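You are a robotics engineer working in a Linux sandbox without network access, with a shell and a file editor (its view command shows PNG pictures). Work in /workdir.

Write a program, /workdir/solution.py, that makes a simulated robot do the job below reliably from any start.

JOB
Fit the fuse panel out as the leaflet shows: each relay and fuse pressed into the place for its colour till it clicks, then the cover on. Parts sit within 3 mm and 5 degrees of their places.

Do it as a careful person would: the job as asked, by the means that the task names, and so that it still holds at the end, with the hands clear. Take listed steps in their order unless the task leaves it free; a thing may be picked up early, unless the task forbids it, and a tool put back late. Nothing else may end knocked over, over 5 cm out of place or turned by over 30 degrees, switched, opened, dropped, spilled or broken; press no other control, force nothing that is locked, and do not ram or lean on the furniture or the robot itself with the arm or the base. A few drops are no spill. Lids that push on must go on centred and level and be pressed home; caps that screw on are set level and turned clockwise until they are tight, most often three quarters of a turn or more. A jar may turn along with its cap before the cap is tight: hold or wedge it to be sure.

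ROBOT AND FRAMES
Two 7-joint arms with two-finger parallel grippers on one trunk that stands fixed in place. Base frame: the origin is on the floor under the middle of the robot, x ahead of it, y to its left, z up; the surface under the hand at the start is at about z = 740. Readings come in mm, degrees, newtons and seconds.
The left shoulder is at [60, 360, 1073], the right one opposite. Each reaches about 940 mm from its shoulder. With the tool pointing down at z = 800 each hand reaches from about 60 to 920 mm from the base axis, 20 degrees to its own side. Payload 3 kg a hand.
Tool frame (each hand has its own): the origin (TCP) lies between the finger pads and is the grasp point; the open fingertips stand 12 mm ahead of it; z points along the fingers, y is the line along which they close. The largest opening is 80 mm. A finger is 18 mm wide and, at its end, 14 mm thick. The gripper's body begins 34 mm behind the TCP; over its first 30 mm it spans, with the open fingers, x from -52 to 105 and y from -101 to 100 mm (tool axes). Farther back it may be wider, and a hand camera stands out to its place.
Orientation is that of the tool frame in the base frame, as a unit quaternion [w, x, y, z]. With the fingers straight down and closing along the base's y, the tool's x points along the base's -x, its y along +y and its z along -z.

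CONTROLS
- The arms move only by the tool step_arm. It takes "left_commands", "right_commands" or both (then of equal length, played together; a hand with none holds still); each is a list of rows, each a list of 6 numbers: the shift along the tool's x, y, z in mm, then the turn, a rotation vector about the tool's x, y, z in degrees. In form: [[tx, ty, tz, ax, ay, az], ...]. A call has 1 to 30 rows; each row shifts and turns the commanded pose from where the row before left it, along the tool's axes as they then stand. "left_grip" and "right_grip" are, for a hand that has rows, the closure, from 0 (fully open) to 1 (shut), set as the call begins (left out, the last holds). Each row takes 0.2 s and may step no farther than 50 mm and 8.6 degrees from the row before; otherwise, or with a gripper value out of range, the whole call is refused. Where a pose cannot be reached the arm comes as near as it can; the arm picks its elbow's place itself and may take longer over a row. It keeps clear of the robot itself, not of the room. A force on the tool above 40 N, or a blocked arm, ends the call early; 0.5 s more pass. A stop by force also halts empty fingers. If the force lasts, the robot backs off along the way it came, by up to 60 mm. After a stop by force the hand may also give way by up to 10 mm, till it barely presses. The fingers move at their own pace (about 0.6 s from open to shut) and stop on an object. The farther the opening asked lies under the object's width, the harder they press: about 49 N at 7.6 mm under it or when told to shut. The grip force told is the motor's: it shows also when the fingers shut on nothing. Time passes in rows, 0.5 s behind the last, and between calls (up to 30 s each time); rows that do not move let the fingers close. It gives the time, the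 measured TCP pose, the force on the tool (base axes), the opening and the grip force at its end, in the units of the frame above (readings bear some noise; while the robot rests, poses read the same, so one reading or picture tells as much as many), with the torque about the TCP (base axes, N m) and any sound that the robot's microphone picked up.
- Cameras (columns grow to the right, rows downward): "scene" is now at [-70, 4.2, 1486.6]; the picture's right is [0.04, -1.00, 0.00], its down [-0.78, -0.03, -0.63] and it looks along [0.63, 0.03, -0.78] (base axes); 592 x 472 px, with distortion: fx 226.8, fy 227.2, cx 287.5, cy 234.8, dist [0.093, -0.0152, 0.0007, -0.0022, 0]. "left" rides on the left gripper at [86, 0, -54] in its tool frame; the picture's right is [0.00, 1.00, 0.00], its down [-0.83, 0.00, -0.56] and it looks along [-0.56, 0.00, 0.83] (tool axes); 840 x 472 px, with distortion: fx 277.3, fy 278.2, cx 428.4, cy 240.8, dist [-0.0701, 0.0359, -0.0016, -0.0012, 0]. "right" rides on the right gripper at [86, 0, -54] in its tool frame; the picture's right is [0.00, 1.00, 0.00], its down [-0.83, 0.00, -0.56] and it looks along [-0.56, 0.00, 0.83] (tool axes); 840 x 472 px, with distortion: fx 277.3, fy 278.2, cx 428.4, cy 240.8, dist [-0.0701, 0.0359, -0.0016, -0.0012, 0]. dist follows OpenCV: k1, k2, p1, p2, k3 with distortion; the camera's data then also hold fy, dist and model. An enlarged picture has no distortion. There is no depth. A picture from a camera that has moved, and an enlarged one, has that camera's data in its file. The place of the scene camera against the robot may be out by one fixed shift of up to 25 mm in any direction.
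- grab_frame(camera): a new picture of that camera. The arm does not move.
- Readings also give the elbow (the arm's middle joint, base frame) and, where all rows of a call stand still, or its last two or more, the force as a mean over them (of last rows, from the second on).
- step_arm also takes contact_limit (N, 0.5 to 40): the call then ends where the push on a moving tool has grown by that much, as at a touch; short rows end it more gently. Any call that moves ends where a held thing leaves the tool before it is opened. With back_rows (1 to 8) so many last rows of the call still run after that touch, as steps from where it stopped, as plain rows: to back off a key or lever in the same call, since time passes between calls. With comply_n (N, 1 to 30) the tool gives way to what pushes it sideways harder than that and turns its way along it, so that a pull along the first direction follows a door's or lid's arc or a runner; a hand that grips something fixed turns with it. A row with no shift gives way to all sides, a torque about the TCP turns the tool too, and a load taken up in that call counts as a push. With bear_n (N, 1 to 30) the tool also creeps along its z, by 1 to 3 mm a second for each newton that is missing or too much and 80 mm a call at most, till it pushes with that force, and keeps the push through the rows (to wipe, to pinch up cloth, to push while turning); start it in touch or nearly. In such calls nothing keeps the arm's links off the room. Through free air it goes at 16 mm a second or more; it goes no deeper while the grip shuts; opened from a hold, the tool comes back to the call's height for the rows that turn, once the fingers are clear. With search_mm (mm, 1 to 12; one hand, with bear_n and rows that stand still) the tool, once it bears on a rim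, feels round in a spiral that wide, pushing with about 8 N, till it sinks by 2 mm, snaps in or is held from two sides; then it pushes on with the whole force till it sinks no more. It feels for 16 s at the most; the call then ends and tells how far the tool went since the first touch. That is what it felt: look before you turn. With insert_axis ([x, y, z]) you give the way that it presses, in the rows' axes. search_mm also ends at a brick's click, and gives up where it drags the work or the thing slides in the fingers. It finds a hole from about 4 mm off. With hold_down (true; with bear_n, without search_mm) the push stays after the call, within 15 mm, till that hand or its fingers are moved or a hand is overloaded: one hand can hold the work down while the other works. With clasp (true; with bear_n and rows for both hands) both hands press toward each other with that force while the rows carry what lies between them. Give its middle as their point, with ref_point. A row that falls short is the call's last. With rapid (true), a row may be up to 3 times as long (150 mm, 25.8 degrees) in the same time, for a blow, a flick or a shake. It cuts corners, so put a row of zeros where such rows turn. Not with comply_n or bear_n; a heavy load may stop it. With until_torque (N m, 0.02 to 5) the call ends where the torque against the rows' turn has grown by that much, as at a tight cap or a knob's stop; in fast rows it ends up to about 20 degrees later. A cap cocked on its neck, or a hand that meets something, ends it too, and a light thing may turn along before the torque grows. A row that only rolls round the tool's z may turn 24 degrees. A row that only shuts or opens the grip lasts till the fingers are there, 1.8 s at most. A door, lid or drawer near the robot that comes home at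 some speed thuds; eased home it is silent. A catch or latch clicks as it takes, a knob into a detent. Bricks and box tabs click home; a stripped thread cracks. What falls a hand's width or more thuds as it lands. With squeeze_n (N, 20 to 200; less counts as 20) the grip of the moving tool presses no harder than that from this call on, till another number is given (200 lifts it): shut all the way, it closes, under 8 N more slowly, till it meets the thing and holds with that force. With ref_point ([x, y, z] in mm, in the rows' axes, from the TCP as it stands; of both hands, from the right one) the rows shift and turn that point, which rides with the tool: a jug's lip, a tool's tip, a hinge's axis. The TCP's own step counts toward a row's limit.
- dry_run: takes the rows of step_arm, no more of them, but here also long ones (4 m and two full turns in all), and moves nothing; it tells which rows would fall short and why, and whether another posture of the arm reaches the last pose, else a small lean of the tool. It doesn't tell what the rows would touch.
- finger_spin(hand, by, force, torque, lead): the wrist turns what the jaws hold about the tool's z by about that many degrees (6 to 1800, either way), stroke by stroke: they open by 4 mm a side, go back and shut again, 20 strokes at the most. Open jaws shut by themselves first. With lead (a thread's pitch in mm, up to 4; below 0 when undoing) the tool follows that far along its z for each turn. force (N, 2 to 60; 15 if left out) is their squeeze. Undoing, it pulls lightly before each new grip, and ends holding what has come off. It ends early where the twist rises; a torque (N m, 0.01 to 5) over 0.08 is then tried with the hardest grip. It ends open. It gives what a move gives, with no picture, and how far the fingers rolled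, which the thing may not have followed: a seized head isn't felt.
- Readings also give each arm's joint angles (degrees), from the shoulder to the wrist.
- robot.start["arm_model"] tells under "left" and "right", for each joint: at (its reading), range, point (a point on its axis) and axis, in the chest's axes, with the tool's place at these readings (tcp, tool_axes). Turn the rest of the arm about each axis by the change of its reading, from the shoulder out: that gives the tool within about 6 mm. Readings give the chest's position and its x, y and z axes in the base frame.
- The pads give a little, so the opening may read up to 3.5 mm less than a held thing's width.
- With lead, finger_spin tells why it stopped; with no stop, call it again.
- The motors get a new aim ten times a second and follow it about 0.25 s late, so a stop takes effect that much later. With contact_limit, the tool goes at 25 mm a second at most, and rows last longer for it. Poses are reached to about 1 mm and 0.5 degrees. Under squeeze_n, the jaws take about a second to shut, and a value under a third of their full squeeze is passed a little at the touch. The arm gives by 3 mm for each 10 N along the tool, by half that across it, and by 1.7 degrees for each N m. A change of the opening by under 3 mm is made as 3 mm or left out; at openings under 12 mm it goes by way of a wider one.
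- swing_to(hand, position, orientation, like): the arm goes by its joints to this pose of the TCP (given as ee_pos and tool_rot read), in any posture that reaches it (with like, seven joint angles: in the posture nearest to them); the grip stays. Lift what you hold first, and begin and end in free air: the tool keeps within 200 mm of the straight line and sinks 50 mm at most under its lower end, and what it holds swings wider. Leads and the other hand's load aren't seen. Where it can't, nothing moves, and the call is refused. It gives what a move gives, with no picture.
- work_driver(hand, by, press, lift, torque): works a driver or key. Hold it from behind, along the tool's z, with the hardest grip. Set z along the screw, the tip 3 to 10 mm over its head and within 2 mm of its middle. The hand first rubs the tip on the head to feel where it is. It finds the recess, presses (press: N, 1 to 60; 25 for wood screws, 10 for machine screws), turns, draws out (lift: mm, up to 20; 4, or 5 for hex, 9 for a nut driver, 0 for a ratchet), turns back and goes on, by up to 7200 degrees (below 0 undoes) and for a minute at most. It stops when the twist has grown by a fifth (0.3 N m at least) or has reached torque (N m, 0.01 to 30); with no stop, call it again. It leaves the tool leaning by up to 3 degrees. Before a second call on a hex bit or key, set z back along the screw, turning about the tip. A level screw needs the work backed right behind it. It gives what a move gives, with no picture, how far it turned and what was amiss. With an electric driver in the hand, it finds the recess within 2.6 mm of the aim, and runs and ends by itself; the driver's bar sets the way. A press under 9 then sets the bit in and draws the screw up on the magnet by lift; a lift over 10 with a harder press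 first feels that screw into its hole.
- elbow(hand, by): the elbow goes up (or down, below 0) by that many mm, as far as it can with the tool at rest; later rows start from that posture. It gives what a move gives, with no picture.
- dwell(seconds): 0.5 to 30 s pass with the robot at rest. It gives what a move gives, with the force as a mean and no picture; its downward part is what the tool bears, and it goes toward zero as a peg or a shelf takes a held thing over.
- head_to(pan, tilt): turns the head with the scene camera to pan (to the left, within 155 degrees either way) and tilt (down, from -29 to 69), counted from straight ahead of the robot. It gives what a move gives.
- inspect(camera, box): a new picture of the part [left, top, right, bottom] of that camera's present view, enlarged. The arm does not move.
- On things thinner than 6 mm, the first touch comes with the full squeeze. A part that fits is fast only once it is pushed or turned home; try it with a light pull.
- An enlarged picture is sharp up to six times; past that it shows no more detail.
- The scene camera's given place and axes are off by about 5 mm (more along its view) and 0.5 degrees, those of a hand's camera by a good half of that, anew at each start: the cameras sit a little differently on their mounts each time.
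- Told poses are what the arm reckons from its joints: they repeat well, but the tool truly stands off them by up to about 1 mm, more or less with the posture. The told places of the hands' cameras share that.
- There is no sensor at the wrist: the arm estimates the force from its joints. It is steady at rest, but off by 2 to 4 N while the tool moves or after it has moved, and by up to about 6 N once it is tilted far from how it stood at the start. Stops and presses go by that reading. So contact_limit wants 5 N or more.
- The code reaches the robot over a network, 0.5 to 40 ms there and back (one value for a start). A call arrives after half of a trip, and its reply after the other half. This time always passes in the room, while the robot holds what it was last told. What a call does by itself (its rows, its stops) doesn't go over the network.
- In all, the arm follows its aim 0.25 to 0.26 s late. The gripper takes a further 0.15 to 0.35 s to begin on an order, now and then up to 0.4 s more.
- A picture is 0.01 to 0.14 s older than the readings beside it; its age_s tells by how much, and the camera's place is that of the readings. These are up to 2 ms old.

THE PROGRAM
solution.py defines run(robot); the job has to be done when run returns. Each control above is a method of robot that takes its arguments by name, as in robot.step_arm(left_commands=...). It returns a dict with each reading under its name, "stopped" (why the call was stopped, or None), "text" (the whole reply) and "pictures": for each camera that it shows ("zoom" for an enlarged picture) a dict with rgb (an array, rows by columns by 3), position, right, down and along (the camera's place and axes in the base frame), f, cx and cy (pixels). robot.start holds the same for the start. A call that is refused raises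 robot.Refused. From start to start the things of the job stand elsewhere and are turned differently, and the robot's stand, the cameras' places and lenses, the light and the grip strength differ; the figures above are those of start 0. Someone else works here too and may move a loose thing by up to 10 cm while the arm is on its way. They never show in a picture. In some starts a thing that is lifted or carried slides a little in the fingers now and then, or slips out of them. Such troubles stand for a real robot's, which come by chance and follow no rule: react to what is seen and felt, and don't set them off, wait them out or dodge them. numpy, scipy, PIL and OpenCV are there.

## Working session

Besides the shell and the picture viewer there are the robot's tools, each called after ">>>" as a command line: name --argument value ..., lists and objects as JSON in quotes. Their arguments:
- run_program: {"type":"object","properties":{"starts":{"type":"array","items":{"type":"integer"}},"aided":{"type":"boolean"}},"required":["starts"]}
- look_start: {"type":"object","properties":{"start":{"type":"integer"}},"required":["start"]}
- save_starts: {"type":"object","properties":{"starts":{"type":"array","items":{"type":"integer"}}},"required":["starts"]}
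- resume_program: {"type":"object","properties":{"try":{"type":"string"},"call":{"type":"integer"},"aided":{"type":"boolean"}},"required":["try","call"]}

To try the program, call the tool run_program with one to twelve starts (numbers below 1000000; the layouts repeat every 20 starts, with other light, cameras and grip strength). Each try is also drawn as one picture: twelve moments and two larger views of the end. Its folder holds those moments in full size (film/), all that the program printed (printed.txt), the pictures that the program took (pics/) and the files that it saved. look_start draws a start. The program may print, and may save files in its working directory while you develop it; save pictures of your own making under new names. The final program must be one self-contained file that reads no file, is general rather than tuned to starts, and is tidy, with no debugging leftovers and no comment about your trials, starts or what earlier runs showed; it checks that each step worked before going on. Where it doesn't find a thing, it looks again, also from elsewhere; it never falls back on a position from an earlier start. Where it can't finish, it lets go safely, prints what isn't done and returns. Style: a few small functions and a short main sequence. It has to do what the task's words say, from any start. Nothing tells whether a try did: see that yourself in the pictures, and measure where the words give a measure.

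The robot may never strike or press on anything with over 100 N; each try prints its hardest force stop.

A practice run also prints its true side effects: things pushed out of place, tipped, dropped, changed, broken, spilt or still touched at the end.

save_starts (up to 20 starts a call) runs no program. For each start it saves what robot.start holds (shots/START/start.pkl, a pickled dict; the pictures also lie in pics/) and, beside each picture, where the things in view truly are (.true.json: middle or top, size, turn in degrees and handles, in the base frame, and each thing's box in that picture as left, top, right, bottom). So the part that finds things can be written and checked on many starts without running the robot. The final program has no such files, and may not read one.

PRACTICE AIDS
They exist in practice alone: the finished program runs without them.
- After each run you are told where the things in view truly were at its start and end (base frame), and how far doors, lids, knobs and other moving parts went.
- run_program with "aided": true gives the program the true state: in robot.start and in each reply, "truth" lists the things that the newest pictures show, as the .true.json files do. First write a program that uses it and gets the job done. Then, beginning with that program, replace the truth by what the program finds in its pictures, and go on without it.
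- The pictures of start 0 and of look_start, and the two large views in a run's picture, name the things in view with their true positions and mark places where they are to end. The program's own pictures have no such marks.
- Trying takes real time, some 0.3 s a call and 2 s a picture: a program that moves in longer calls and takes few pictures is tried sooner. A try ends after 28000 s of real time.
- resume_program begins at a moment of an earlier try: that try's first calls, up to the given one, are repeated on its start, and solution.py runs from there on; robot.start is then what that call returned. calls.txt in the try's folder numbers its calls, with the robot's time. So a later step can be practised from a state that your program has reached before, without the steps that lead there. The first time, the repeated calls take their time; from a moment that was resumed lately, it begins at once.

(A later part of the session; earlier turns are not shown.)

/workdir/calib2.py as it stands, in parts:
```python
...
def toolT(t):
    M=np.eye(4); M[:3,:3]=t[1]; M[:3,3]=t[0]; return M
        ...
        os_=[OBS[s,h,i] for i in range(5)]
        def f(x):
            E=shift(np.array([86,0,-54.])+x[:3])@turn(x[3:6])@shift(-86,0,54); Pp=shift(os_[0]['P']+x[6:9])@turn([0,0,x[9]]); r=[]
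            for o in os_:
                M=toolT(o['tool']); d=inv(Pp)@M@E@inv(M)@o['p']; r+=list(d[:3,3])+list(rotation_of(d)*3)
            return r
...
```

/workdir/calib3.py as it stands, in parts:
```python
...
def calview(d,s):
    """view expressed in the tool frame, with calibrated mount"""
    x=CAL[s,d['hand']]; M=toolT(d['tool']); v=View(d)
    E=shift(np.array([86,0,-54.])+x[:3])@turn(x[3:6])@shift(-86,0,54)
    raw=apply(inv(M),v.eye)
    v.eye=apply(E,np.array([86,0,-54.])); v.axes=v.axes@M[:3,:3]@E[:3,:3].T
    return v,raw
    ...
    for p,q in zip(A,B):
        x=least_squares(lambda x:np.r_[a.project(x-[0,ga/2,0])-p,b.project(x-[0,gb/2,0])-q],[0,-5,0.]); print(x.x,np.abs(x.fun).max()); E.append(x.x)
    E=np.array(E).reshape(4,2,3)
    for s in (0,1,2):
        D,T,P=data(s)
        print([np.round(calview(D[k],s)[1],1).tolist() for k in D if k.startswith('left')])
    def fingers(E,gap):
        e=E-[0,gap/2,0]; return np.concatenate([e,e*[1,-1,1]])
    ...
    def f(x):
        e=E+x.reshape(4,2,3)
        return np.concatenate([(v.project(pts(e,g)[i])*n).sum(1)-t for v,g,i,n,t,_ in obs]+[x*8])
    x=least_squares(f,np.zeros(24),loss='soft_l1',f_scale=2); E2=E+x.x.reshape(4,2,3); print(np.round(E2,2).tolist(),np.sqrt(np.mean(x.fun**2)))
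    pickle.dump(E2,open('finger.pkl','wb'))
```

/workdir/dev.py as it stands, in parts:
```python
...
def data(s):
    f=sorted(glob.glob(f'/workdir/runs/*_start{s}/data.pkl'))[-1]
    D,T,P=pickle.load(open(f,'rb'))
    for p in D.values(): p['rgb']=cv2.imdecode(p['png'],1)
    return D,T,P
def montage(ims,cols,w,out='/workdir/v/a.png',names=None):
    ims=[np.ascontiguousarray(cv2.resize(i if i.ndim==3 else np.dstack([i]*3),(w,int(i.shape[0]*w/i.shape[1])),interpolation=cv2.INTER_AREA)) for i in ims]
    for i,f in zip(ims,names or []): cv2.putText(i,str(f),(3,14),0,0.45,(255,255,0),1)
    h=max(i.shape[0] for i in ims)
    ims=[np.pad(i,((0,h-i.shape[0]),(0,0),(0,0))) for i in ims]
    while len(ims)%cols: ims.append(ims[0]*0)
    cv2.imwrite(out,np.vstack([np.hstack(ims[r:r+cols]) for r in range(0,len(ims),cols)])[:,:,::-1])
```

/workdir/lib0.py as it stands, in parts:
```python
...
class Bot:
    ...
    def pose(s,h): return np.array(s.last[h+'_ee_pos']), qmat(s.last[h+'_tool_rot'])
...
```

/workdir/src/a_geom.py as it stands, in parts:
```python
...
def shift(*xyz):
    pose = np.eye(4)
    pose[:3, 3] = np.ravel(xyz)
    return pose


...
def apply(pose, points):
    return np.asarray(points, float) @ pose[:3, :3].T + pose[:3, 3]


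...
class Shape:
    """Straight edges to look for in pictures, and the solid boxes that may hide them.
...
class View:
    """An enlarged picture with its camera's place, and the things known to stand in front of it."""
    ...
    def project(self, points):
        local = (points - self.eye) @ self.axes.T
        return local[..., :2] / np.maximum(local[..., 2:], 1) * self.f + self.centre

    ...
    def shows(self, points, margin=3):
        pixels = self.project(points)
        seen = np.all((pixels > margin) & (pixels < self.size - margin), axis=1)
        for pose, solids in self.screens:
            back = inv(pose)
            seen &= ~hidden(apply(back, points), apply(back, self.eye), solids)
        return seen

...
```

```bash
cd /workdir; OWN=1 python3 calib2.py >/dev/null; python3 - <<'EOF'
s=open('calib3.py').read()
s=s.replace("        e=E+x.reshape(4,2,3)\n","        e=E+perp(x)\n").replace("    def f(x):","    U=E[:,1]-E[:,0]; U/=np.linalg.norm(U,axis=1,keepdims=True)\n    def perp(x):\n        x=x.reshape(4,2,3); return x-(x*U[:,None]).sum(2,keepdims=True)*U[:,None]\n    def f(x):").replace("[x*8]","[x*3]").replace("E2=E+x.x.reshape(4,2,3)","E2=E+perp(x.x)")
s=s.replace("    for s in (0,1,2):\n","    for s in ():\n").replace("print(x.x,np.abs(x.fun).max()); ","")
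s+='''
    for key in ('f30','f80'):
      errs=[]
      for s in range(20):
        D,T,P=data(s)
        for h in ('left','right'):
            d=D[f'{h}_{key}']; vc,_=calview(d,s); M=toolT(d['tool']); v=View(d); v.eye=np.array([86,0,-54.]); v.axes=np.array([[0,1,0],[-0.8267,0,-0.5626],[-0.5626,0,0.8267]])
            S=Shape(fingers(E2,d['gap']),[],1.0)
            p,sc=max((fit([v],S,shift(dd),[5,5,5,.3,.3,.3],[5,3,2,1,.6,.4]) for dd in [(0,0,0),(4,0,4),(-4,0,-4),(4,0,-4),(-4,0,4)]),key=lambda t:t[1])
            eye=apply(inv(p),v.eye); 
            # error of a point at TCP and 120 mm below, seen with true vs estimated mount
            e=[]
            for t in ([0,0,0],[20,0,100]):
                loc=vc.axes@(np.array(t,float)-vc.eye); e+=list(apply(inv(p),v.eye+loc@v.axes)-t)
            errs.append(e+[sc])
      errs=np.array(errs); print(key,np.median(errs,0),np.median(abs(errs-np.median(errs,0)),0)*1.48); print(errs[np.argsort(-abs(errs[:,:6]).max(1))[:4]], np.sort(errs[:,6])[:5])
'''
open('calib3.py','w').write(s)
EOF
python3 calib3.py
```

```text
scores [0.52 0.54 0.6  0.63 0.68 0.69 0.71 0.74 0.75 0.78]
[[[8.36, -9.56, 10.84], [8.56, -9.46, -5.1]], [[8.29, -8.08, -5.76], [-9.16, -8.07, -5.78]], [[7.77, -9.33, 10.54], [4.7, -0.21, 12.76]], [[-9.75, -8.17, -5.1], [-10.43, -0.29, -4.54]]] 3.1245175993705185
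f30 [ 0.03 -0.06 -0.   -0.17 -0.14  0.05  0.97] [0.15 0.27 0.53 0.25 0.3  0.6  0.01]
[[-6.59 -2.83  5.11 -7.02 -2.95  5.19  0.46]
 [-0.92  5.    0.8  -1.32  3.87  0.87  0.34]
 [-0.39  1.16 -1.53 -0.8  -0.62 -1.46  0.97]
 [ 0.38 -0.61 -1.48  0.19 -0.11 -1.45  0.97]] [0.34 0.46 0.91 0.93 0.93]
f80 [-0.02 -0.04  0.02 -0.24 -0.09  0.08  0.93] [0.17 0.3  0.55 0.3  0.29 0.58 0.03]
[[-4.11  2.81  2.96 -4.5   2.14  3.03  0.56]
 [-3.86 -2.52  2.52 -4.22 -3.25  2.58  0.55]
 [-3.81  3.07  3.26 -3.89  3.73  3.27  0.53]
 [-3.49 -2.84  1.94 -3.69 -2.51  1.98  0.51]] [0.51 0.53 0.55 0.56 0.88]
```

```bash
cd /workdir
cat > col.py <<'EOF'
from calib_panel import *
from collections import defaultdict
C=defaultdict(list)
for s in range(20):
    D,T,P=data(s)
    for k in ('left_near','left_far','right_near','right_far'):
        v=View(D[k]); g=v.rgb[::4,::4].reshape(-1,3); grey=np.median(g,0)
        C['table'].append(np.r_[grey,0,0,0])
        img=v.rgb/grey
        for t in T:
            c=np.array(t['centre'],float); n=t['name']
            if n=='leaflet': continue
            if t['size'][0]<30:
                if c[2] not in (744,751): continue
                c[2]=t['foot_top_z'][1]; c[:2]-=5*np.array([np.cos(np.radians(t['yaw'])),np.sin(np.radians(t['yaw']))])
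            elif 'strip' in n: c[2]=759; c[0]+=20
            else: c[2]=797
            if not v.shows(c[None],12)[0] or v.project(c)[1]>440: continue
            u=v.project(c).round().astype(int); px=img[u[1],u[0]]
            hsv=cv2.cvtColor(px[None,None].astype(np.float32),cv2.COLOR_RGB2HSV)[0,0]
            if hsv[0]>330: hsv[0]-=360
            C[n].append(np.r_[hsv,v.rgb[u[1],u[0]]])
for n,a in C.items():
    a=np.array(a); print(n,len(a),*[np.percentile(a[:,i],[0,5,50,95,100]).round(2 if 0<i<3 else 0) for i in range(3)],np.percentile(a[:,3:].max(1),[0,50,100]).round())
EOF
python3 col.py
```

```text
table 80 [102. 120. 147. 176. 219.] [107.53 129.77 152.59 182.86 227.68] [108.59 119.23 140.43 174.09 213.92] [0. 0. 0.]
green blade fuse 48 [132. 132. 134. 137. 143.] [0.19 0.41 0.61 0.64 0.65] [0.85 0.92 1.05 1.19 1.39] [120. 158. 245.]
blue blade fuse 27 [218. 219. 220. 221. 227.] [0.22 0.28 0.72 0.76 0.78] [1.07 1.15 1.32 1.52 1.54] [159. 195. 241.]
orange blade fuse 24 [25. 25. 29. 32. 49.] [0.21 0.38 0.79 0.83 0.86] [1.16 1.4  1.6  1.83 1.84] [194. 247. 255.]
fuse strip 28 [24. 24. 26. 27. 28.] [0.49 0.5  0.56 0.61 0.63] [0.92 0.96 1.14 1.27 1.29] [122. 169. 220.]
red blade fuse 25 [-3. -1.  2.  3.  3.] [0.46 0.5  0.78 0.8  0.8 ] [1.09 1.13 1.33 1.54 1.56] [143. 195. 244.]
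yellow blade fuse 48 [47. 48. 50. 56. 58.] [0.25 0.53 0.71 0.74 0.75] [1.16 1.41 1.61 1.84 2.03] [197. 244. 255.]
purple plug-in relay 53 [265. 266. 267. 270. 271.] [0.37 0.44 0.58 0.64 0.66] [1.16 1.18 1.3  1.43 1.51] [146. 183. 239.]
teal plug-in relay 28 [180. 182. 183. 186. 187.] [0.46 0.51 0.68 0.78 0.78] [0.95 1.03 1.19 1.33 1.45] [127. 176. 255.]
relay strip 27 [28. 29. 31. 34. 34.] [0.42 0.45 0.5  0.58 0.6 ] [1.05 1.21 1.4  1.57 1.62] [158. 197. 229.]
fuse panel cover 20 [ -6.   0. 206. 318. 328.] [0.01 0.01 0.04 0.09 0.11] [0.17 0.18 0.21 0.29 0.32] [19. 30. 49.]
white plug-in relay 27 [-25.  -3. 252. 300. 330.] [0.04 0.05 0.07 0.09 0.11] [1.19 1.49 1.75 1.97 2.03] [209. 254. 255.]
```

```bash
cd /workdir && ls && cat src/a_geom.py
```

```text
cal.pkl
calib2.py
calib3.py
calib_panel.py
col.py
dev.py
finger.pkl
lib0.py
mont.py
pics
runs
shots
solution.py
src
start0
v
import itertools

import cv2
import numpy as np
from scipy.spatial.transform import Rotation

X, Y, Z = np.eye(3)


# ---------------------------------------------------------------- poses

def shift(*xyz):
    pose = np.eye(4)
    pose[:3, 3] = np.ravel(xyz)
    return pose


def turn(degrees):
    """The pose that turns by a rotation vector."""
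    pose = np.eye(4)
    pose[:3, :3] = Rotation.from_rotvec(np.array(degrees, float), degrees=True).as_matrix()
    return pose


def rotation_of(pose):
    return Rotation.from_matrix(pose[:3, :3]).as_rotvec(degrees=True)


def apply(pose, points):
    return np.asarray(points, float) @ pose[:3, :3].T + pose[:3, 3]


def nudge(pose, step):
    """The pose shifted by step[:3] and turned about its own origin by step[3:], in base axes."""
    return shift(pose[:3, 3] + step[:3]) @ turn(step[3:]) @ shift(-pose[:3, 3]) @ pose


def apart(a, b):
    """Distance and angle between two poses."""
    return np.linalg.norm(a[:3, 3] - b[:3, 3]), np.linalg.norm(rotation_of(inv(a) @ b))


def heading(vector):
    return np.degrees(np.arctan2(vector[1], vector[0]))


inv = np.linalg.inv


# ---------------------------------------------------------------- shapes

def box(size, centre=(0, 0, 0)):
    """A box as its lowest and highest corner."""
    return np.array(centre, float) + np.outer([-0.5, 0.5], size)


def corners(block):
    return np.array(list(itertools.product(*np.transpose(block))))


def box_edges(block):
    points = corners(block)
    return [(a, b) for a, b in itertools.combinations(points, 2) if np.count_nonzero(a != b) == 1]


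def outline(block, spacing):
    """Points along the edges of a box."""
    return np.vstack([np.linspace(a, b, int(np.linalg.norm(b - a) / spacing) + 2) for a, b in box_edges(block)])


class Shape:
    """Straight edges to look for in pictures, and the solid boxes that may hide them.

    With lit_side, each edge runs so that its brighter side lies to the left in the picture.
    """

    def __init__(self, edges, solids, spacing, lit_side=False):
        points, directions = [], []
        for a, b in np.array(edges, float):
            length = np.linalg.norm(b - a)
            count = int(round(length / spacing))
            points += [a + (b - a) * (i + 1) / (count + 1) for i in range(count)]
            directions += [(b - a) / length] * count
        self.points, self.directions = np.array(points), np.array(directions)
        self.solids, self.lit_side = np.array(solids, float).reshape(-1, 2, 3), lit_side


def hidden(points, eye, solids):
    """Which points the solids hide from the eye."""
    rays = (eye - points)[:, None] + 1e-9
    near, far = ((solids[:, i] + inset - points[:, None]) / rays for i, inset in enumerate((0.15, -0.15)))
    enter, leave = np.minimum(near, far).max(2), np.maximum(near, far).min(2)
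    return ((leave > np.maximum(enter, 0)) & (enter < 1)).any(1)


# ---------------------------------------------------------------- pictures

class View:
    """An enlarged picture with its camera's place, and the things known to stand in front of it."""

    def __init__(self, picture, correction=(0, 0, 0), screens=()):
        self.rgb = cv2.GaussianBlur(picture['rgb'].astype(np.float32), (0, 0), 0.9)
        self.eye = np.array(picture['position']) + correction
        self.axes = np.array([picture['right'], picture['down'], picture['along']])
        self.f, self.centre = picture['f'], np.array([picture['cx'], picture['cy']])
        self.size = np.array(self.rgb.shape[1::-1])
        self.screens = list(screens)

    def project(self, points):
        local = (points - self.eye) @ self.axes.T
        return local[..., :2] / np.maximum(local[..., 2:], 1) * self.f + self.centre

    def at_height(self, pixels, z):
        flat = (np.asarray(pixels, float) - self.centre) / self.f
        rays = flat @ self.axes[:2] + self.axes[2]
        return self.eye + rays * (z - self.eye[2]) / np.minimum(rays[..., 2:], -1e-3)

    def scale(self, point):
        """Pixels per mm at a point."""
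        return self.f / max((point - self.eye) @ self.axes[2], 1)

    def shows(self, points, margin=3):
        pixels = self.project(points)
        seen = np.all((pixels > margin) & (pixels < self.size - margin), axis=1)
        for pose, solids in self.screens:
            back = inv(pose)
            seen &= ~hidden(apply(back, points), apply(back, self.eye), solids)
        return seen

    def sample(self, pixels):
        return cv2.remap(self.rgb, pixels.astype(np.float32), None, cv2.INTER_LINEAR, borderMode=cv2.BORDER_REPLICATE)


def find_edges(view, shape, pose, reach):
    """Looks across each visible model edge, up to reach mm away, for the edge in the picture.

    Returns the model points, their normals in the picture, the pixel offsets and the edges' contrasts.
    """
    points = apply(pose, shape.points)
    seen = view.shows(points) & ~hidden(shape.points, apply(inv(pose), view.eye), shape.solids)
    if not seen.any():
        return np.zeros((0, 3)), np.zeros((0, 2)), np.zeros(0), np.zeros(0)
    points = points[seen]
    pixels = view.project(points)
    along = view.project(points + shape.directions[seen] @ pose[:3, :3].T) - pixels
    along /= np.linalg.norm(along, axis=1, keepdims=True) + 1e-9
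    normals = along[:, ::-1] * [1, -1]
    half = int(np.clip(reach * view.scale(pose[:3, 3]), 2, 40))
    steps = np.arange(-half - 2, half + 3)
    lines = pixels[:, None] + steps[:, None] * normals[:, None]
    profile = sum(view.sample(lines + side * along[:, None]) for side in (-1.5, 0, 1.5)) / 3
    change = profile[:, 2:] - profile[:, :-2]
    contrast = np.maximum(change.mean(2), 0) if shape.lit_side else np.sqrt((change ** 2).mean(2))
    inner = contrast[:, 1:-1]
    peaks = inner * (inner >= contrast[:, :-2]) * (inner >= contrast[:, 2:])
    best = np.argmax(np.sqrt(peaks) * np.exp(-(steps[2:-2] / half) ** 2 / 1.5), axis=1)
    before, peak, after = (contrast[np.arange(len(best)), best + i] for i in range(3))
    offsets = best - half + np.clip((before - after) / (2 * (before - 2 * peak + after) - 1e-6), -0.5, 0.5)
    return points, normals, offsets, peaks[np.arange(len(best)), best]


def fit(views, shape, pose, freedom, reaches, faint=8.0):
    """Moves a shape from a guessed pose till its edges lie on those in the views.

    freedom tells how far the guess may be off in x, y, z (mm) and about them (degrees).
    Returns the pose and the share of its edges that the views confirm.
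    """
    guess, freedom = pose, np.array(freedom, float)
    for reach in reaches:
        slopes, misses, weights = [], [], []
        for view in views:
            points, normals, offsets, contrast = find_edges(view, shape, pose, reach)
            arms = np.radians(points - pose[:3, 3])
            moves = [axis + 0 * arms for axis in np.eye(3)] + [np.cross(axis, arms) for axis in np.eye(3)]
            pixels = view.project(points)
            slopes.append(np.transpose([((view.project(points + m) - pixels) * normals).sum(1) for m in moves]))
            misses.append(offsets)
            weights.append(np.clip(contrast / faint - 0.4, 0, 1))
        slopes, misses, weights = np.vstack(slopes) * freedom, np.concatenate(misses), np.concatenate(weights)
        if len(misses) < 12:
            return pose, 0.0
        tolerance = max(0.35 * reach * views[0].scale(pose[:3, 3]), 0.8)
        drift = np.r_[pose[:3, 3] - guess[:3, 3], rotation_of(pose @ inv(guess))] / np.maximum(freedom, 1e-6)
        drift[freedom == 0] = 0
        step = np.zeros(6)
        for _ in range(5):
            trust = weights / (1 + ((misses - slopes @ step) / tolerance) ** 2) ** 2
            weighted = slopes.T * trust / (3 * tolerance ** 2)
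            step = np.linalg.solve(weighted @ slopes + np.eye(6), weighted @ misses - drift)
        pose = nudge(pose, step * freedom)
    return pose, float(np.mean(weights * np.exp(-((misses - slopes @ step) / (1.5 * tolerance)) ** 2)))
```

```bash
cd /workdir && cat dev.py lib0.py calib_panel.py calib3.py && cat solution.py
```

```text
import json,cv2,numpy as np
def load(p):
    d=json.load(open(p+'.json')); d={k:(np.array(v,float) if isinstance(v,list) and k!='things' else v) for k,v in d.items()}
    d['rgb']=cv2.imread(p+'.png')[:,:,::-1].copy(); return d
def ray(c,u,v): return c['along']+(u-c['cx'])/c['f']*c['right']+(v-c['cy'])/c['f']*c['down']
def onz(c,u,v,z):
    r=ray(c,u,v); return c['position']+r*(z-c['position'][2])/r[2]
def tri(*obs):
    A=0;b=0
    for c,u,v in obs:
        r=ray(c,u,v); r=r/np.linalg.norm(r); M=np.eye(3)-np.outer(r,r); A=A+M; b=b+M@c['position']
    return np.linalg.solve(A,b)
np.set_printoptions(precision=2,suppress=True,linewidth=160)
import pickle,glob
def data(s):
    f=sorted(glob.glob(f'/workdir/runs/*_start{s}/data.pkl'))[-1]
    D,T,P=pickle.load(open(f,'rb'))
    for p in D.values(): p['rgb']=cv2.imdecode(p['png'],1)
    return D,T,P
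def montage(ims,cols,w,out='/workdir/v/a.png',names=None):
    ims=[np.ascontiguousarray(cv2.resize(i if i.ndim==3 else np.dstack([i]*3),(w,int(i.shape[0]*w/i.shape[1])),interpolation=cv2.INTER_AREA)) for i in ims]
    for i,f in zip(ims,names or []): cv2.putText(i,str(f),(3,14),0,0.45,(255,255,0),1)
    h=max(i.shape[0] for i in ims)
    ims=[np.pad(i,((0,h-i.shape[0]),(0,0),(0,0))) for i in ims]
    while len(ims)%cols: ims.append(ims[0]*0)
    cv2.imwrite(out,np.vstack([np.hstack(ims[r:r+cols]) for r in range(0,len(ims),cols)])[:,:,::-1])
import numpy as np, cv2
from scipy.spatial.transform import Rotation as Rot
def qmat(q): return Rot.from_quat([q[1],q[2],q[3],q[0]]).as_matrix()
def matq(R):
    q=Rot.from_matrix(R).as_quat(); return [q[3],q[0],q[1],q[2]]
DOWN=np.diag([-1.,1,-1])
def Rz(a): return Rot.from_euler('z',a,degrees=True).as_matrix()
def Ry(a): return Rot.from_euler('y',a,degrees=True).as_matrix()
def Rx(a): return Rot.from_euler('x',a,degrees=True).as_matrix()
class Bot:
    def __init__(s,robot):
        s.r=robot; s.last=robot.start
    def pose(s,h): return np.array(s.last[h+'_ee_pos']), qmat(s.last[h+'_tool_rot'])
    def rows(s,h,p,R,step=45,turn=8):
        p0,R0=s.pose(h)
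        rv=Rot.from_matrix(R0.T@R).as_rotvec()
        n=int(max(1,np.ceil(np.linalg.norm(p-p0)/step),np.ceil(np.degrees(np.linalg.norm(rv))/turn)))
        out=[];Rc=R0
        for i in range(n):
            out.append(list(Rc.T@(p-p0)/n)+list(np.degrees(rv)/n))
            Rc=Rc@Rot.from_rotvec(rv/n).as_matrix()
        return out
    def move(s,h,p,R,grip=None,step=45,turn=8,**k):
        rows=s.rows(h,np.array(p,float),R,step,turn)
        if grip is not None: k[h+'_grip']=grip
        for i in range(0,len(rows),30):
            s.last=s.r.step_arm(**{h+'_commands':rows[i:i+30]},**k)
        return s.last
CAM=np.array([86,0,-54.])
CAX=np.array([[0,1,0],[-0.8267,0,-0.5626],[-0.5626,0,0.8267]])
def extra(r): return [l for l in r['text'].split('\n') if not l.startswith(('left','right','chest','head','clock'))]
def zoom(b,h,pt,half):
    p,R=b.pose(h); q=CAX@(R.T@(np.array(pt,float)-p)-CAM)
    u,v=428.4+277.3*q[0]/q[2],240.8+278*q[1]/q[2]; hv=max(277*half/q[2],40); hu=hv*1.78
    u=np.clip(u,hu,840-hu); v=np.clip(v,hv,472-hv)
    return b.r.inspect(camera=h,box=[int(u-hu),int(v-hv),int(u+hu),int(v+hv)])
from dev import *
import sys; sys.path.insert(0,'src')
from a_geom import *
from scipy.optimize import least_squares
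def rect(cx,cy,sx,sy,z=0):
    c=[(cx-sx/2,cy-sy/2,z),(cx+sx/2,cy-sy/2,z),(cx+sx/2,cy+sy/2,z),(cx-sx/2,cy+sy/2,z)]
    return [(c[i],c[(i+1)%4]) for i in range(4)]
def panel(g):
    fx,fp,fsx,fsy,rx,rp,rsx,rsy,dz=g
    e=[]
    for i in range(7): e+=rect(fx,(3-i)*fp,fsx,fsy)
    for i in range(4): e+=rect(rx,(1.5-i)*rp,rsx,rsy,dz)
    return e
def draw(view,shape,pose,col=(255,0,255),im=None):
    im=view.rgb.astype(np.uint8).copy() if im is None else im
    p,n,o,c=find_edges(view,shape,pose,1)
    for u in view.project(p): cv2.circle(im,(int(round(u[0])),int(round(u[1]))),1,col,-1)
    return im
G=[-24,29,36.2,16,26,50,35.4,29.4,0]
if __name__=='__main__':
    S=Shape(panel(G),[],4,True)
    ims=[]
    for s in (0,3):
        D,T,P=data(s)
        for h in ('left','right'):
            for i in range(5):
                v=View(D[f'{h}_p{i}'])
                p,sc=fit([v],S,shift(P),[6,6,6,1,1,2],[6,4,3,2,1,1,.7])
                print(s,h,i,p[:3,3]-P,rotation_of(p),round(sc,2))
                if s==0 and h=='left': ims.append(draw(v,S,p))
    montage(ims[:2],2,840)
from calib_panel import *
from scipy.optimize import least_squares
CAL=pickle.load(open('cal.pkl','rb'))
def toolT(t):
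    M=np.eye(4); M[:3,:3]=t[1]; M[:3,3]=t[0]; return M
def calview(d,s):
    """view expressed in the tool frame, with calibrated mount"""
    x=CAL[s,d['hand']]; M=toolT(d['tool']); v=View(d)
    E=shift(np.array([86,0,-54.])+x[:3])@turn(x[3:6])@shift(-86,0,54)
    raw=apply(inv(M),v.eye)
    v.eye=apply(E,np.array([86,0,-54.])); v.axes=v.axes@M[:3,:3]@E[:3,:3].T
    return v,raw
if __name__=='__main__':
    D,T,P=data(0)
    a,_=calview(D['right_f30'],0); b,_=calview(D['right_f80'],0)
    A=np.array([(335,12),(250,355),(285,365),(352,612),(345,10),(580,16),(355,617),(558,611)])/3+100
    B=np.array([(1300,37),(1122,375),(1150,380),(1290,628),(1305,35),(1558,42),(1295,630),(1500,625)]); B=(B-[900,0])/4.5+[60,160]
    ga,gb=D['right_f30']['gap'],D['right_f80']['gap']
    E=[]
    for p,q in zip(A,B):
        x=least_squares(lambda x:np.r_[a.project(x-[0,ga/2,0])-p,b.project(x-[0,gb/2,0])-q],[0,-5,0.]); E.append(x.x)
    E=np.array(E).reshape(4,2,3)
    for s in ():
        D,T,P=data(s)
        print([np.round(calview(D[k],s)[1],1).tolist() for k in D if k.startswith('left')])
    def fingers(E,gap):
        e=E-[0,gap/2,0]; return np.concatenate([e,e*[1,-1,1]])
    obs=[]
    for s in range(20):
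        D,T,P=data(s)
        for h in ('left','right'):
            for k in ('f30','f80'):
                d=D[f'{h}_{k}']; v,_=calview(d,s); S=Shape(fingers(E,d['gap']),[],1.5)
                p,sc=fit([v],S,np.eye(4),[2,2,2,0,0,0],[2,1,.6,.5])
                q,n,o,c=find_edges(v,S,p,.5); loc=apply(inv(p),q); idx=np.argmin(((loc[:,None]-S.points)**2).sum(2),1)
                ok=(c>15); obs.append((v,d['gap'],idx[ok],n[ok],((v.project(q)*n).sum(1)+o)[ok],sc)); v.rgb=None
    print('scores',np.round(np.sort([o[-1] for o in obs])[:10],2))
    cnt=[int(round(np.linalg.norm(b-a)/1.5)) for a,b in fingers(E,0)]
    def pts(e,gap): return np.array([a+(b-a)*(i+1)/(n+1) for (a,b),n in zip(fingers(e,gap),cnt) for i in range(n)])
    U=E[:,1]-E[:,0]; U/=np.linalg.norm(U,axis=1,keepdims=True)
    def perp(x):
        x=x.reshape(4,2,3); return x-(x*U[:,None]).sum(2,keepdims=True)*U[:,None]
    def f(x):
        e=E+perp(x)
        return np.concatenate([(v.project(pts(e,g)[i])*n).sum(1)-t for v,g,i,n,t,_ in obs]+[x*3])
    x=least_squares(f,np.zeros(24),loss='soft_l1',f_scale=2); E2=E+perp(x.x); print(np.round(E2,2).tolist(),np.sqrt(np.mean(x.fun**2)))
    pickle.dump(E2,open('finger.pkl','wb'))

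    for key in ('f30','f80'):
      errs=[]
      for s in range(20):
        D,T,P=data(s)
        for h in ('left','right'):
            d=D[f'{h}_{key}']; vc,_=calview(d,s); M=toolT(d['tool']); v=View(d); v.eye=np.array([86,0,-54.]); v.axes=np.array([[0,1,0],[-0.8267,0,-0.5626],[-0.5626,0,0.8267]])
            S=Shape(fingers(E2,d['gap']),[],1.0)
            p,sc=max((fit([v],S,shift(dd),[5,5,5,.3,.3,.3],[5,3,2,1,.6,.4]) for dd in [(0,0,0),(4,0,4),(-4,0,-4),(4,0,-4),(-4,0,4)]),key=lambda t:t[1])
            eye=apply(inv(p),v.eye); 
            # error of a point at TCP and 120 mm below, seen with true vs estimated mount
            e=[]
            for t in ([0,0,0],[20,0,100]):
                loc=vc.axes@(np.array(t,float)-vc.eye); e+=list(apply(inv(p),v.eye+loc@v.axes)-t)
            errs.append(e+[sc])
      errs=np.array(errs); print(key,np.median(errs,0),np.median(abs(errs-np.median(errs,0)),0)*1.48); print(errs[np.argsort(-abs(errs[:,:6]).max(1))[:4]], np.sort(errs[:,6])[:5])
import numpy as np, cv2
from scipy.spatial.transform import Rotation as Rot
def qmat(q): return Rot.from_quat([q[1],q[2],q[3],q[0]]).as_matrix()
def matq(R):
    q=Rot.from_matrix(R).as_quat(); return [q[3],q[0],q[1],q[2]]
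DOWN=np.diag([-1.,1,-1])
def Rz(a): return Rot.from_euler('z',a,degrees=True).as_matrix()
def Ry(a): return Rot.from_euler('y',a,degrees=True).as_matrix()
def Rx(a): return Rot.from_euler('x',a,degrees=True).as_matrix()
class Bot:
    def __init__(s,robot):
        s.r=robot; s.last=robot.start
    def pose(s,h): return np.array(s.last[h+'_ee_pos']), qmat(s.last[h+'_tool_rot'])
    def rows(s,h,p,R,step=45,turn=8):
        p0,R0=s.pose(h)
        rv=Rot.from_matrix(R0.T@R).as_rotvec()
        n=int(max(1,np.ceil(np.linalg.norm(p-p0)/step),np.ceil(np.degrees(np.linalg.norm(rv))/turn)))
        out=[];Rc=R0
        for i in range(n):
            out.append(list(Rc.T@(p-p0)/n)+list(np.degrees(rv)/n))
            Rc=Rc@Rot.from_rotvec(rv/n).as_matrix()
        return out
    def move(s,h,p,R,grip=None,step=45,turn=8,**k):
        rows=s.rows(h,np.array(p,float),R,step,turn)
        if grip is not None: k[h+'_grip']=grip
        for i in range(0,len(rows),30):
            s.last=s.r.step_arm(**{h+'_commands':rows[i:i+30]},**k)
        return s.last
CAM=np.array([86,0,-54.])
CAX=np.array([[0,1,0],[-0.8267,0,-0.5626],[-0.5626,0,0.8267]])
def extra(r): return [l for l in r['text'].split('\n') if not l.startswith(('left','right','chest','head','clock'))]
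def zoom(b,h,pt,half):
    p,R=b.pose(h); q=CAX@(R.T@(np.array(pt,float)-p)-CAM)
    u,v=428.4+277.3*q[0]/q[2],240.8+278*q[1]/q[2]; hv=max(277*half/q[2],40); hu=hv*1.78
    u=np.clip(u,hu,840-hu); v=np.clip(v,hv,472-hv)
    return b.r.inspect(camera=h,box=[int(u-hu),int(v-hv),int(u+hu),int(v+hv)])
import pickle
def run(robot):
    b=Bot(robot); D={}; T={}
    def keep(name,r,h):
        p=dict(r['pictures']['zoom']); p['tool']=b.pose(h); p['gap']=b.last[h+'_finger_gap']; p['q']=b.last[h+'_joint angles']; p['hand']=h
        p['png']=cv2.imencode('.png',p.pop('rgb'))[1]; D[name]=p
        for t in r.get('truth') or []:
            if isinstance(t,dict): T[(t['name'],tuple(t['centre']))]=t
    def truth(r):
        tr=r['truth']
        if isinstance(tr,dict): tr=tr['things']
        for t in tr: T[(t['name'],tuple(t['centre']))]=t
    truth(robot.start)
    th={k[0]:v for k,v in T.items()}
    f,rl=th['fuse strip']['centre'],th['relay strip']['centre']
    P=np.array([f[0]+10,f[1]-305,776.]) if (f[0]-565)%50==0 and (f[1]-5)%50==0 else np.array([rl[0]+40,rl[1]+285,776.])
    def cam(h,c,R,**k): b.move(h,np.array(c,float)-R@CAM,R,**k)
    for h,s in (('left',1),('right',-1)): cam(h,[450,270*s,1140],DOWN@Ry(22),grip=1-30/80)
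    for h,s in (('left',1),('right',-1)):
        keep(h+'_f30',zoom(b,h,b.pose(h)[0],26),h)
        b.move(h,*b.pose(h),grip=0); b.move(h,*b.pose(h))
        keep(h+'_f80',zoom(b,h,b.pose(h)[0],40),h)
        keep(h+'_near',robot.inspect(camera=h,box=[183,39,674,315]),h)
        cam(h,[570,270*s,1140],DOWN)
        keep(h+'_far',robot.inspect(camera=h,box=[183,39,674,315]),h)
        b.move(h,[400,400*s,1080],DOWN)
    r=robot.grab_frame(camera='scene'); truth(r)
    th={k[0]:v for k,v in T.items()}
    for h,s in (('left',1),('right',-1)):
        if h=='right':
            cam(h,[P[0]-20,P[1],1080],DOWN@Ry(-22))
            keep('leaflet',robot.inspect(camera=h,box=[183,39,674,315]),h)
        for i,(yaw,pitch,back) in enumerate([(0,0,60),(0,30,0),(70*s,0,60),(-70*s,0,60),(-120*s,25,0)]):
            R=Rz(yaw)@DOWN@Ry(pitch)
            cam(h,P+Rz(yaw)@np.array([-back,0,0])+[0,0,190],R)
            keep(f'{h}_p{i}',zoom(b,h,P,75),h)
        b.move(h,[500,200*s,1000],DOWN); b.move(h,[400,400*s,1080],DOWN)
    n=0
    for t in list(T.values()):
        c=np.array(t['centre'],float); h='left' if c[1]>0 else 'right'; s=1 if c[1]>0 else -1
        if t['name']=='fuse panel cover':
            b.move(h,[min(c[0]-40,740),c[1],950],DOWN); keep('cover',zoom(b,h,c,85),h)
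        elif t['size'][0]<30 and c[2] not in (744,751):
            b.move(h,[c[0]+40,c[1],870],DOWN); keep(f'odd{n}',zoom(b,h,c,35),h); n+=1
        else: continue
        b.move(h,[400,400*s,1080],DOWN)
    pickle.dump((D,list(T.values()),P),open('data.pkl','wb'))
    print(P,len(T),'leaflet' in th)
```

```bash
cd /workdir && python -c "
from dev import *
D,T,P=data(0)
for t in T: print(t)
montage([D[k]['rgb'] for k in ['left_near','right_near','left_far','right_far','leaflet','cover']],2,840)
"; ls runs runs/005* runs/003*/ | head -80
```

```text
{'name': 'fuse panel cover', 'centre': [759.0, -443.0, 768.0], 'size': [221.0, 117.0, 57.0], 'yaw': 110.0, 'tilt': 0, 'foot_top_z': [740.0, 797.0]}
{'name': 'green blade fuse', 'centre': [605.0, 437.0, 744.0], 'size': [9.0, 29.0, 34.0], 'yaw': 82.0, 'tilt': 90, 'foot_top_z': [740.0, 749.0]}
{'name': 'red blade fuse', 'centre': [690.0, 359.0, 744.0], 'size': [9.0, 29.0, 34.0], 'yaw': 98.0, 'tilt': 90, 'foot_top_z': [740.0, 749.0]}
{'name': 'yellow blade fuse', 'centre': [717.0, 124.0, 744.0], 'size': [9.0, 29.0, 34.0], 'yaw': -47.0, 'tilt': 90, 'foot_top_z': [740.0, 749.0]}
{'name': 'blue blade fuse', 'centre': [415.0, 58.0, 744.0], 'size': [9.0, 29.0, 34.0], 'yaw': 68.0, 'tilt': 90, 'foot_top_z': [740.0, 749.0]}
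{'name': 'yellow blade fuse', 'centre': [652.0, 212.0, 744.0], 'size': [9.0, 29.0, 34.0], 'yaw': -32.0, 'tilt': 90, 'foot_top_z': [740.0, 749.0]}
{'name': 'orange blade fuse', 'centre': [373.0, 132.0, 744.0], 'size': [9.0, 29.0, 34.0], 'yaw': 0.0, 'tilt': 90, 'foot_top_z': [740.0, 749.0]}
{'name': 'green blade fuse', 'centre': [655.0, 123.0, 744.0], 'size': [9.0, 29.0, 34.0], 'yaw': -20.0, 'tilt': 90, 'foot_top_z': [740.0, 749.0]}
{'name': 'white plug-in relay', 'centre': [626.0, -230.0, 751.0], 'size': [22.0, 28.0, 36.0], 'yaw': -137.0, 'tilt': 90, 'foot_top_z': [740.0, 762.0]}
{'name': 'purple plug-in relay', 'centre': [722.0, -223.0, 751.0], 'size': [22.0, 28.0, 36.0], 'yaw': 46.0, 'tilt': 90, 'foot_top_z': [740.0, 762.0]}
{'name': 'purple plug-in relay', 'centre': [734.0, -35.0, 751.0], 'size': [22.0, 28.0, 36.0], 'yaw': -8.0, 'tilt': 90, 'foot_top_z': [740.0, 762.0]}
{'name': 'teal plug-in relay', 'centre': [461.0, -69.0, 751.0], 'size': [22.0, 28.0, 36.0], 'yaw': -120.0, 'tilt': 90, 'foot_top_z': [740.0, 762.0]}
{'name': 'relay strip', 'centre': [535.0, -335.0, 749.0], 'size': [194.0, 52.0, 19.0], 'yaw': -90.0, 'tilt': 0, 'foot_top_z': [740.0, 759.0]}
{'name': 'fuse strip', 'centre': [565.0, 255.0, 749.0], 'size': [236.0, 52.0, 19.0], 'yaw': -90.0, 'tilt': 0, 'foot_top_z': [740.0, 759.0]}
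{'name': 'leaflet', 'centre': [889.0, -38.0, 873.0], 'size': [420.0, 193.0, 265.0], 'yaw': -90.0, 'tilt': 0, 'foot_top_z': [740.0, 1005.0]}
runs:
002_start0
003_start0
004_start0
005_start0
006_start3
007_start0
007_start1
007_start10
007_start11
007_start12
007_start2
007_start4
007_start5
007_start6
007_start7
007_start8
007_start9
008_start13
008_start14
008_start15
008_start16
008_start17
008_start18
008_start19

runs/003_start0/:
calls.txt
film
film.png
pics
printed.txt
solution.py

runs/005_start0:
calls.txt
film
film.png
pics
printed.txt
solution.py
```

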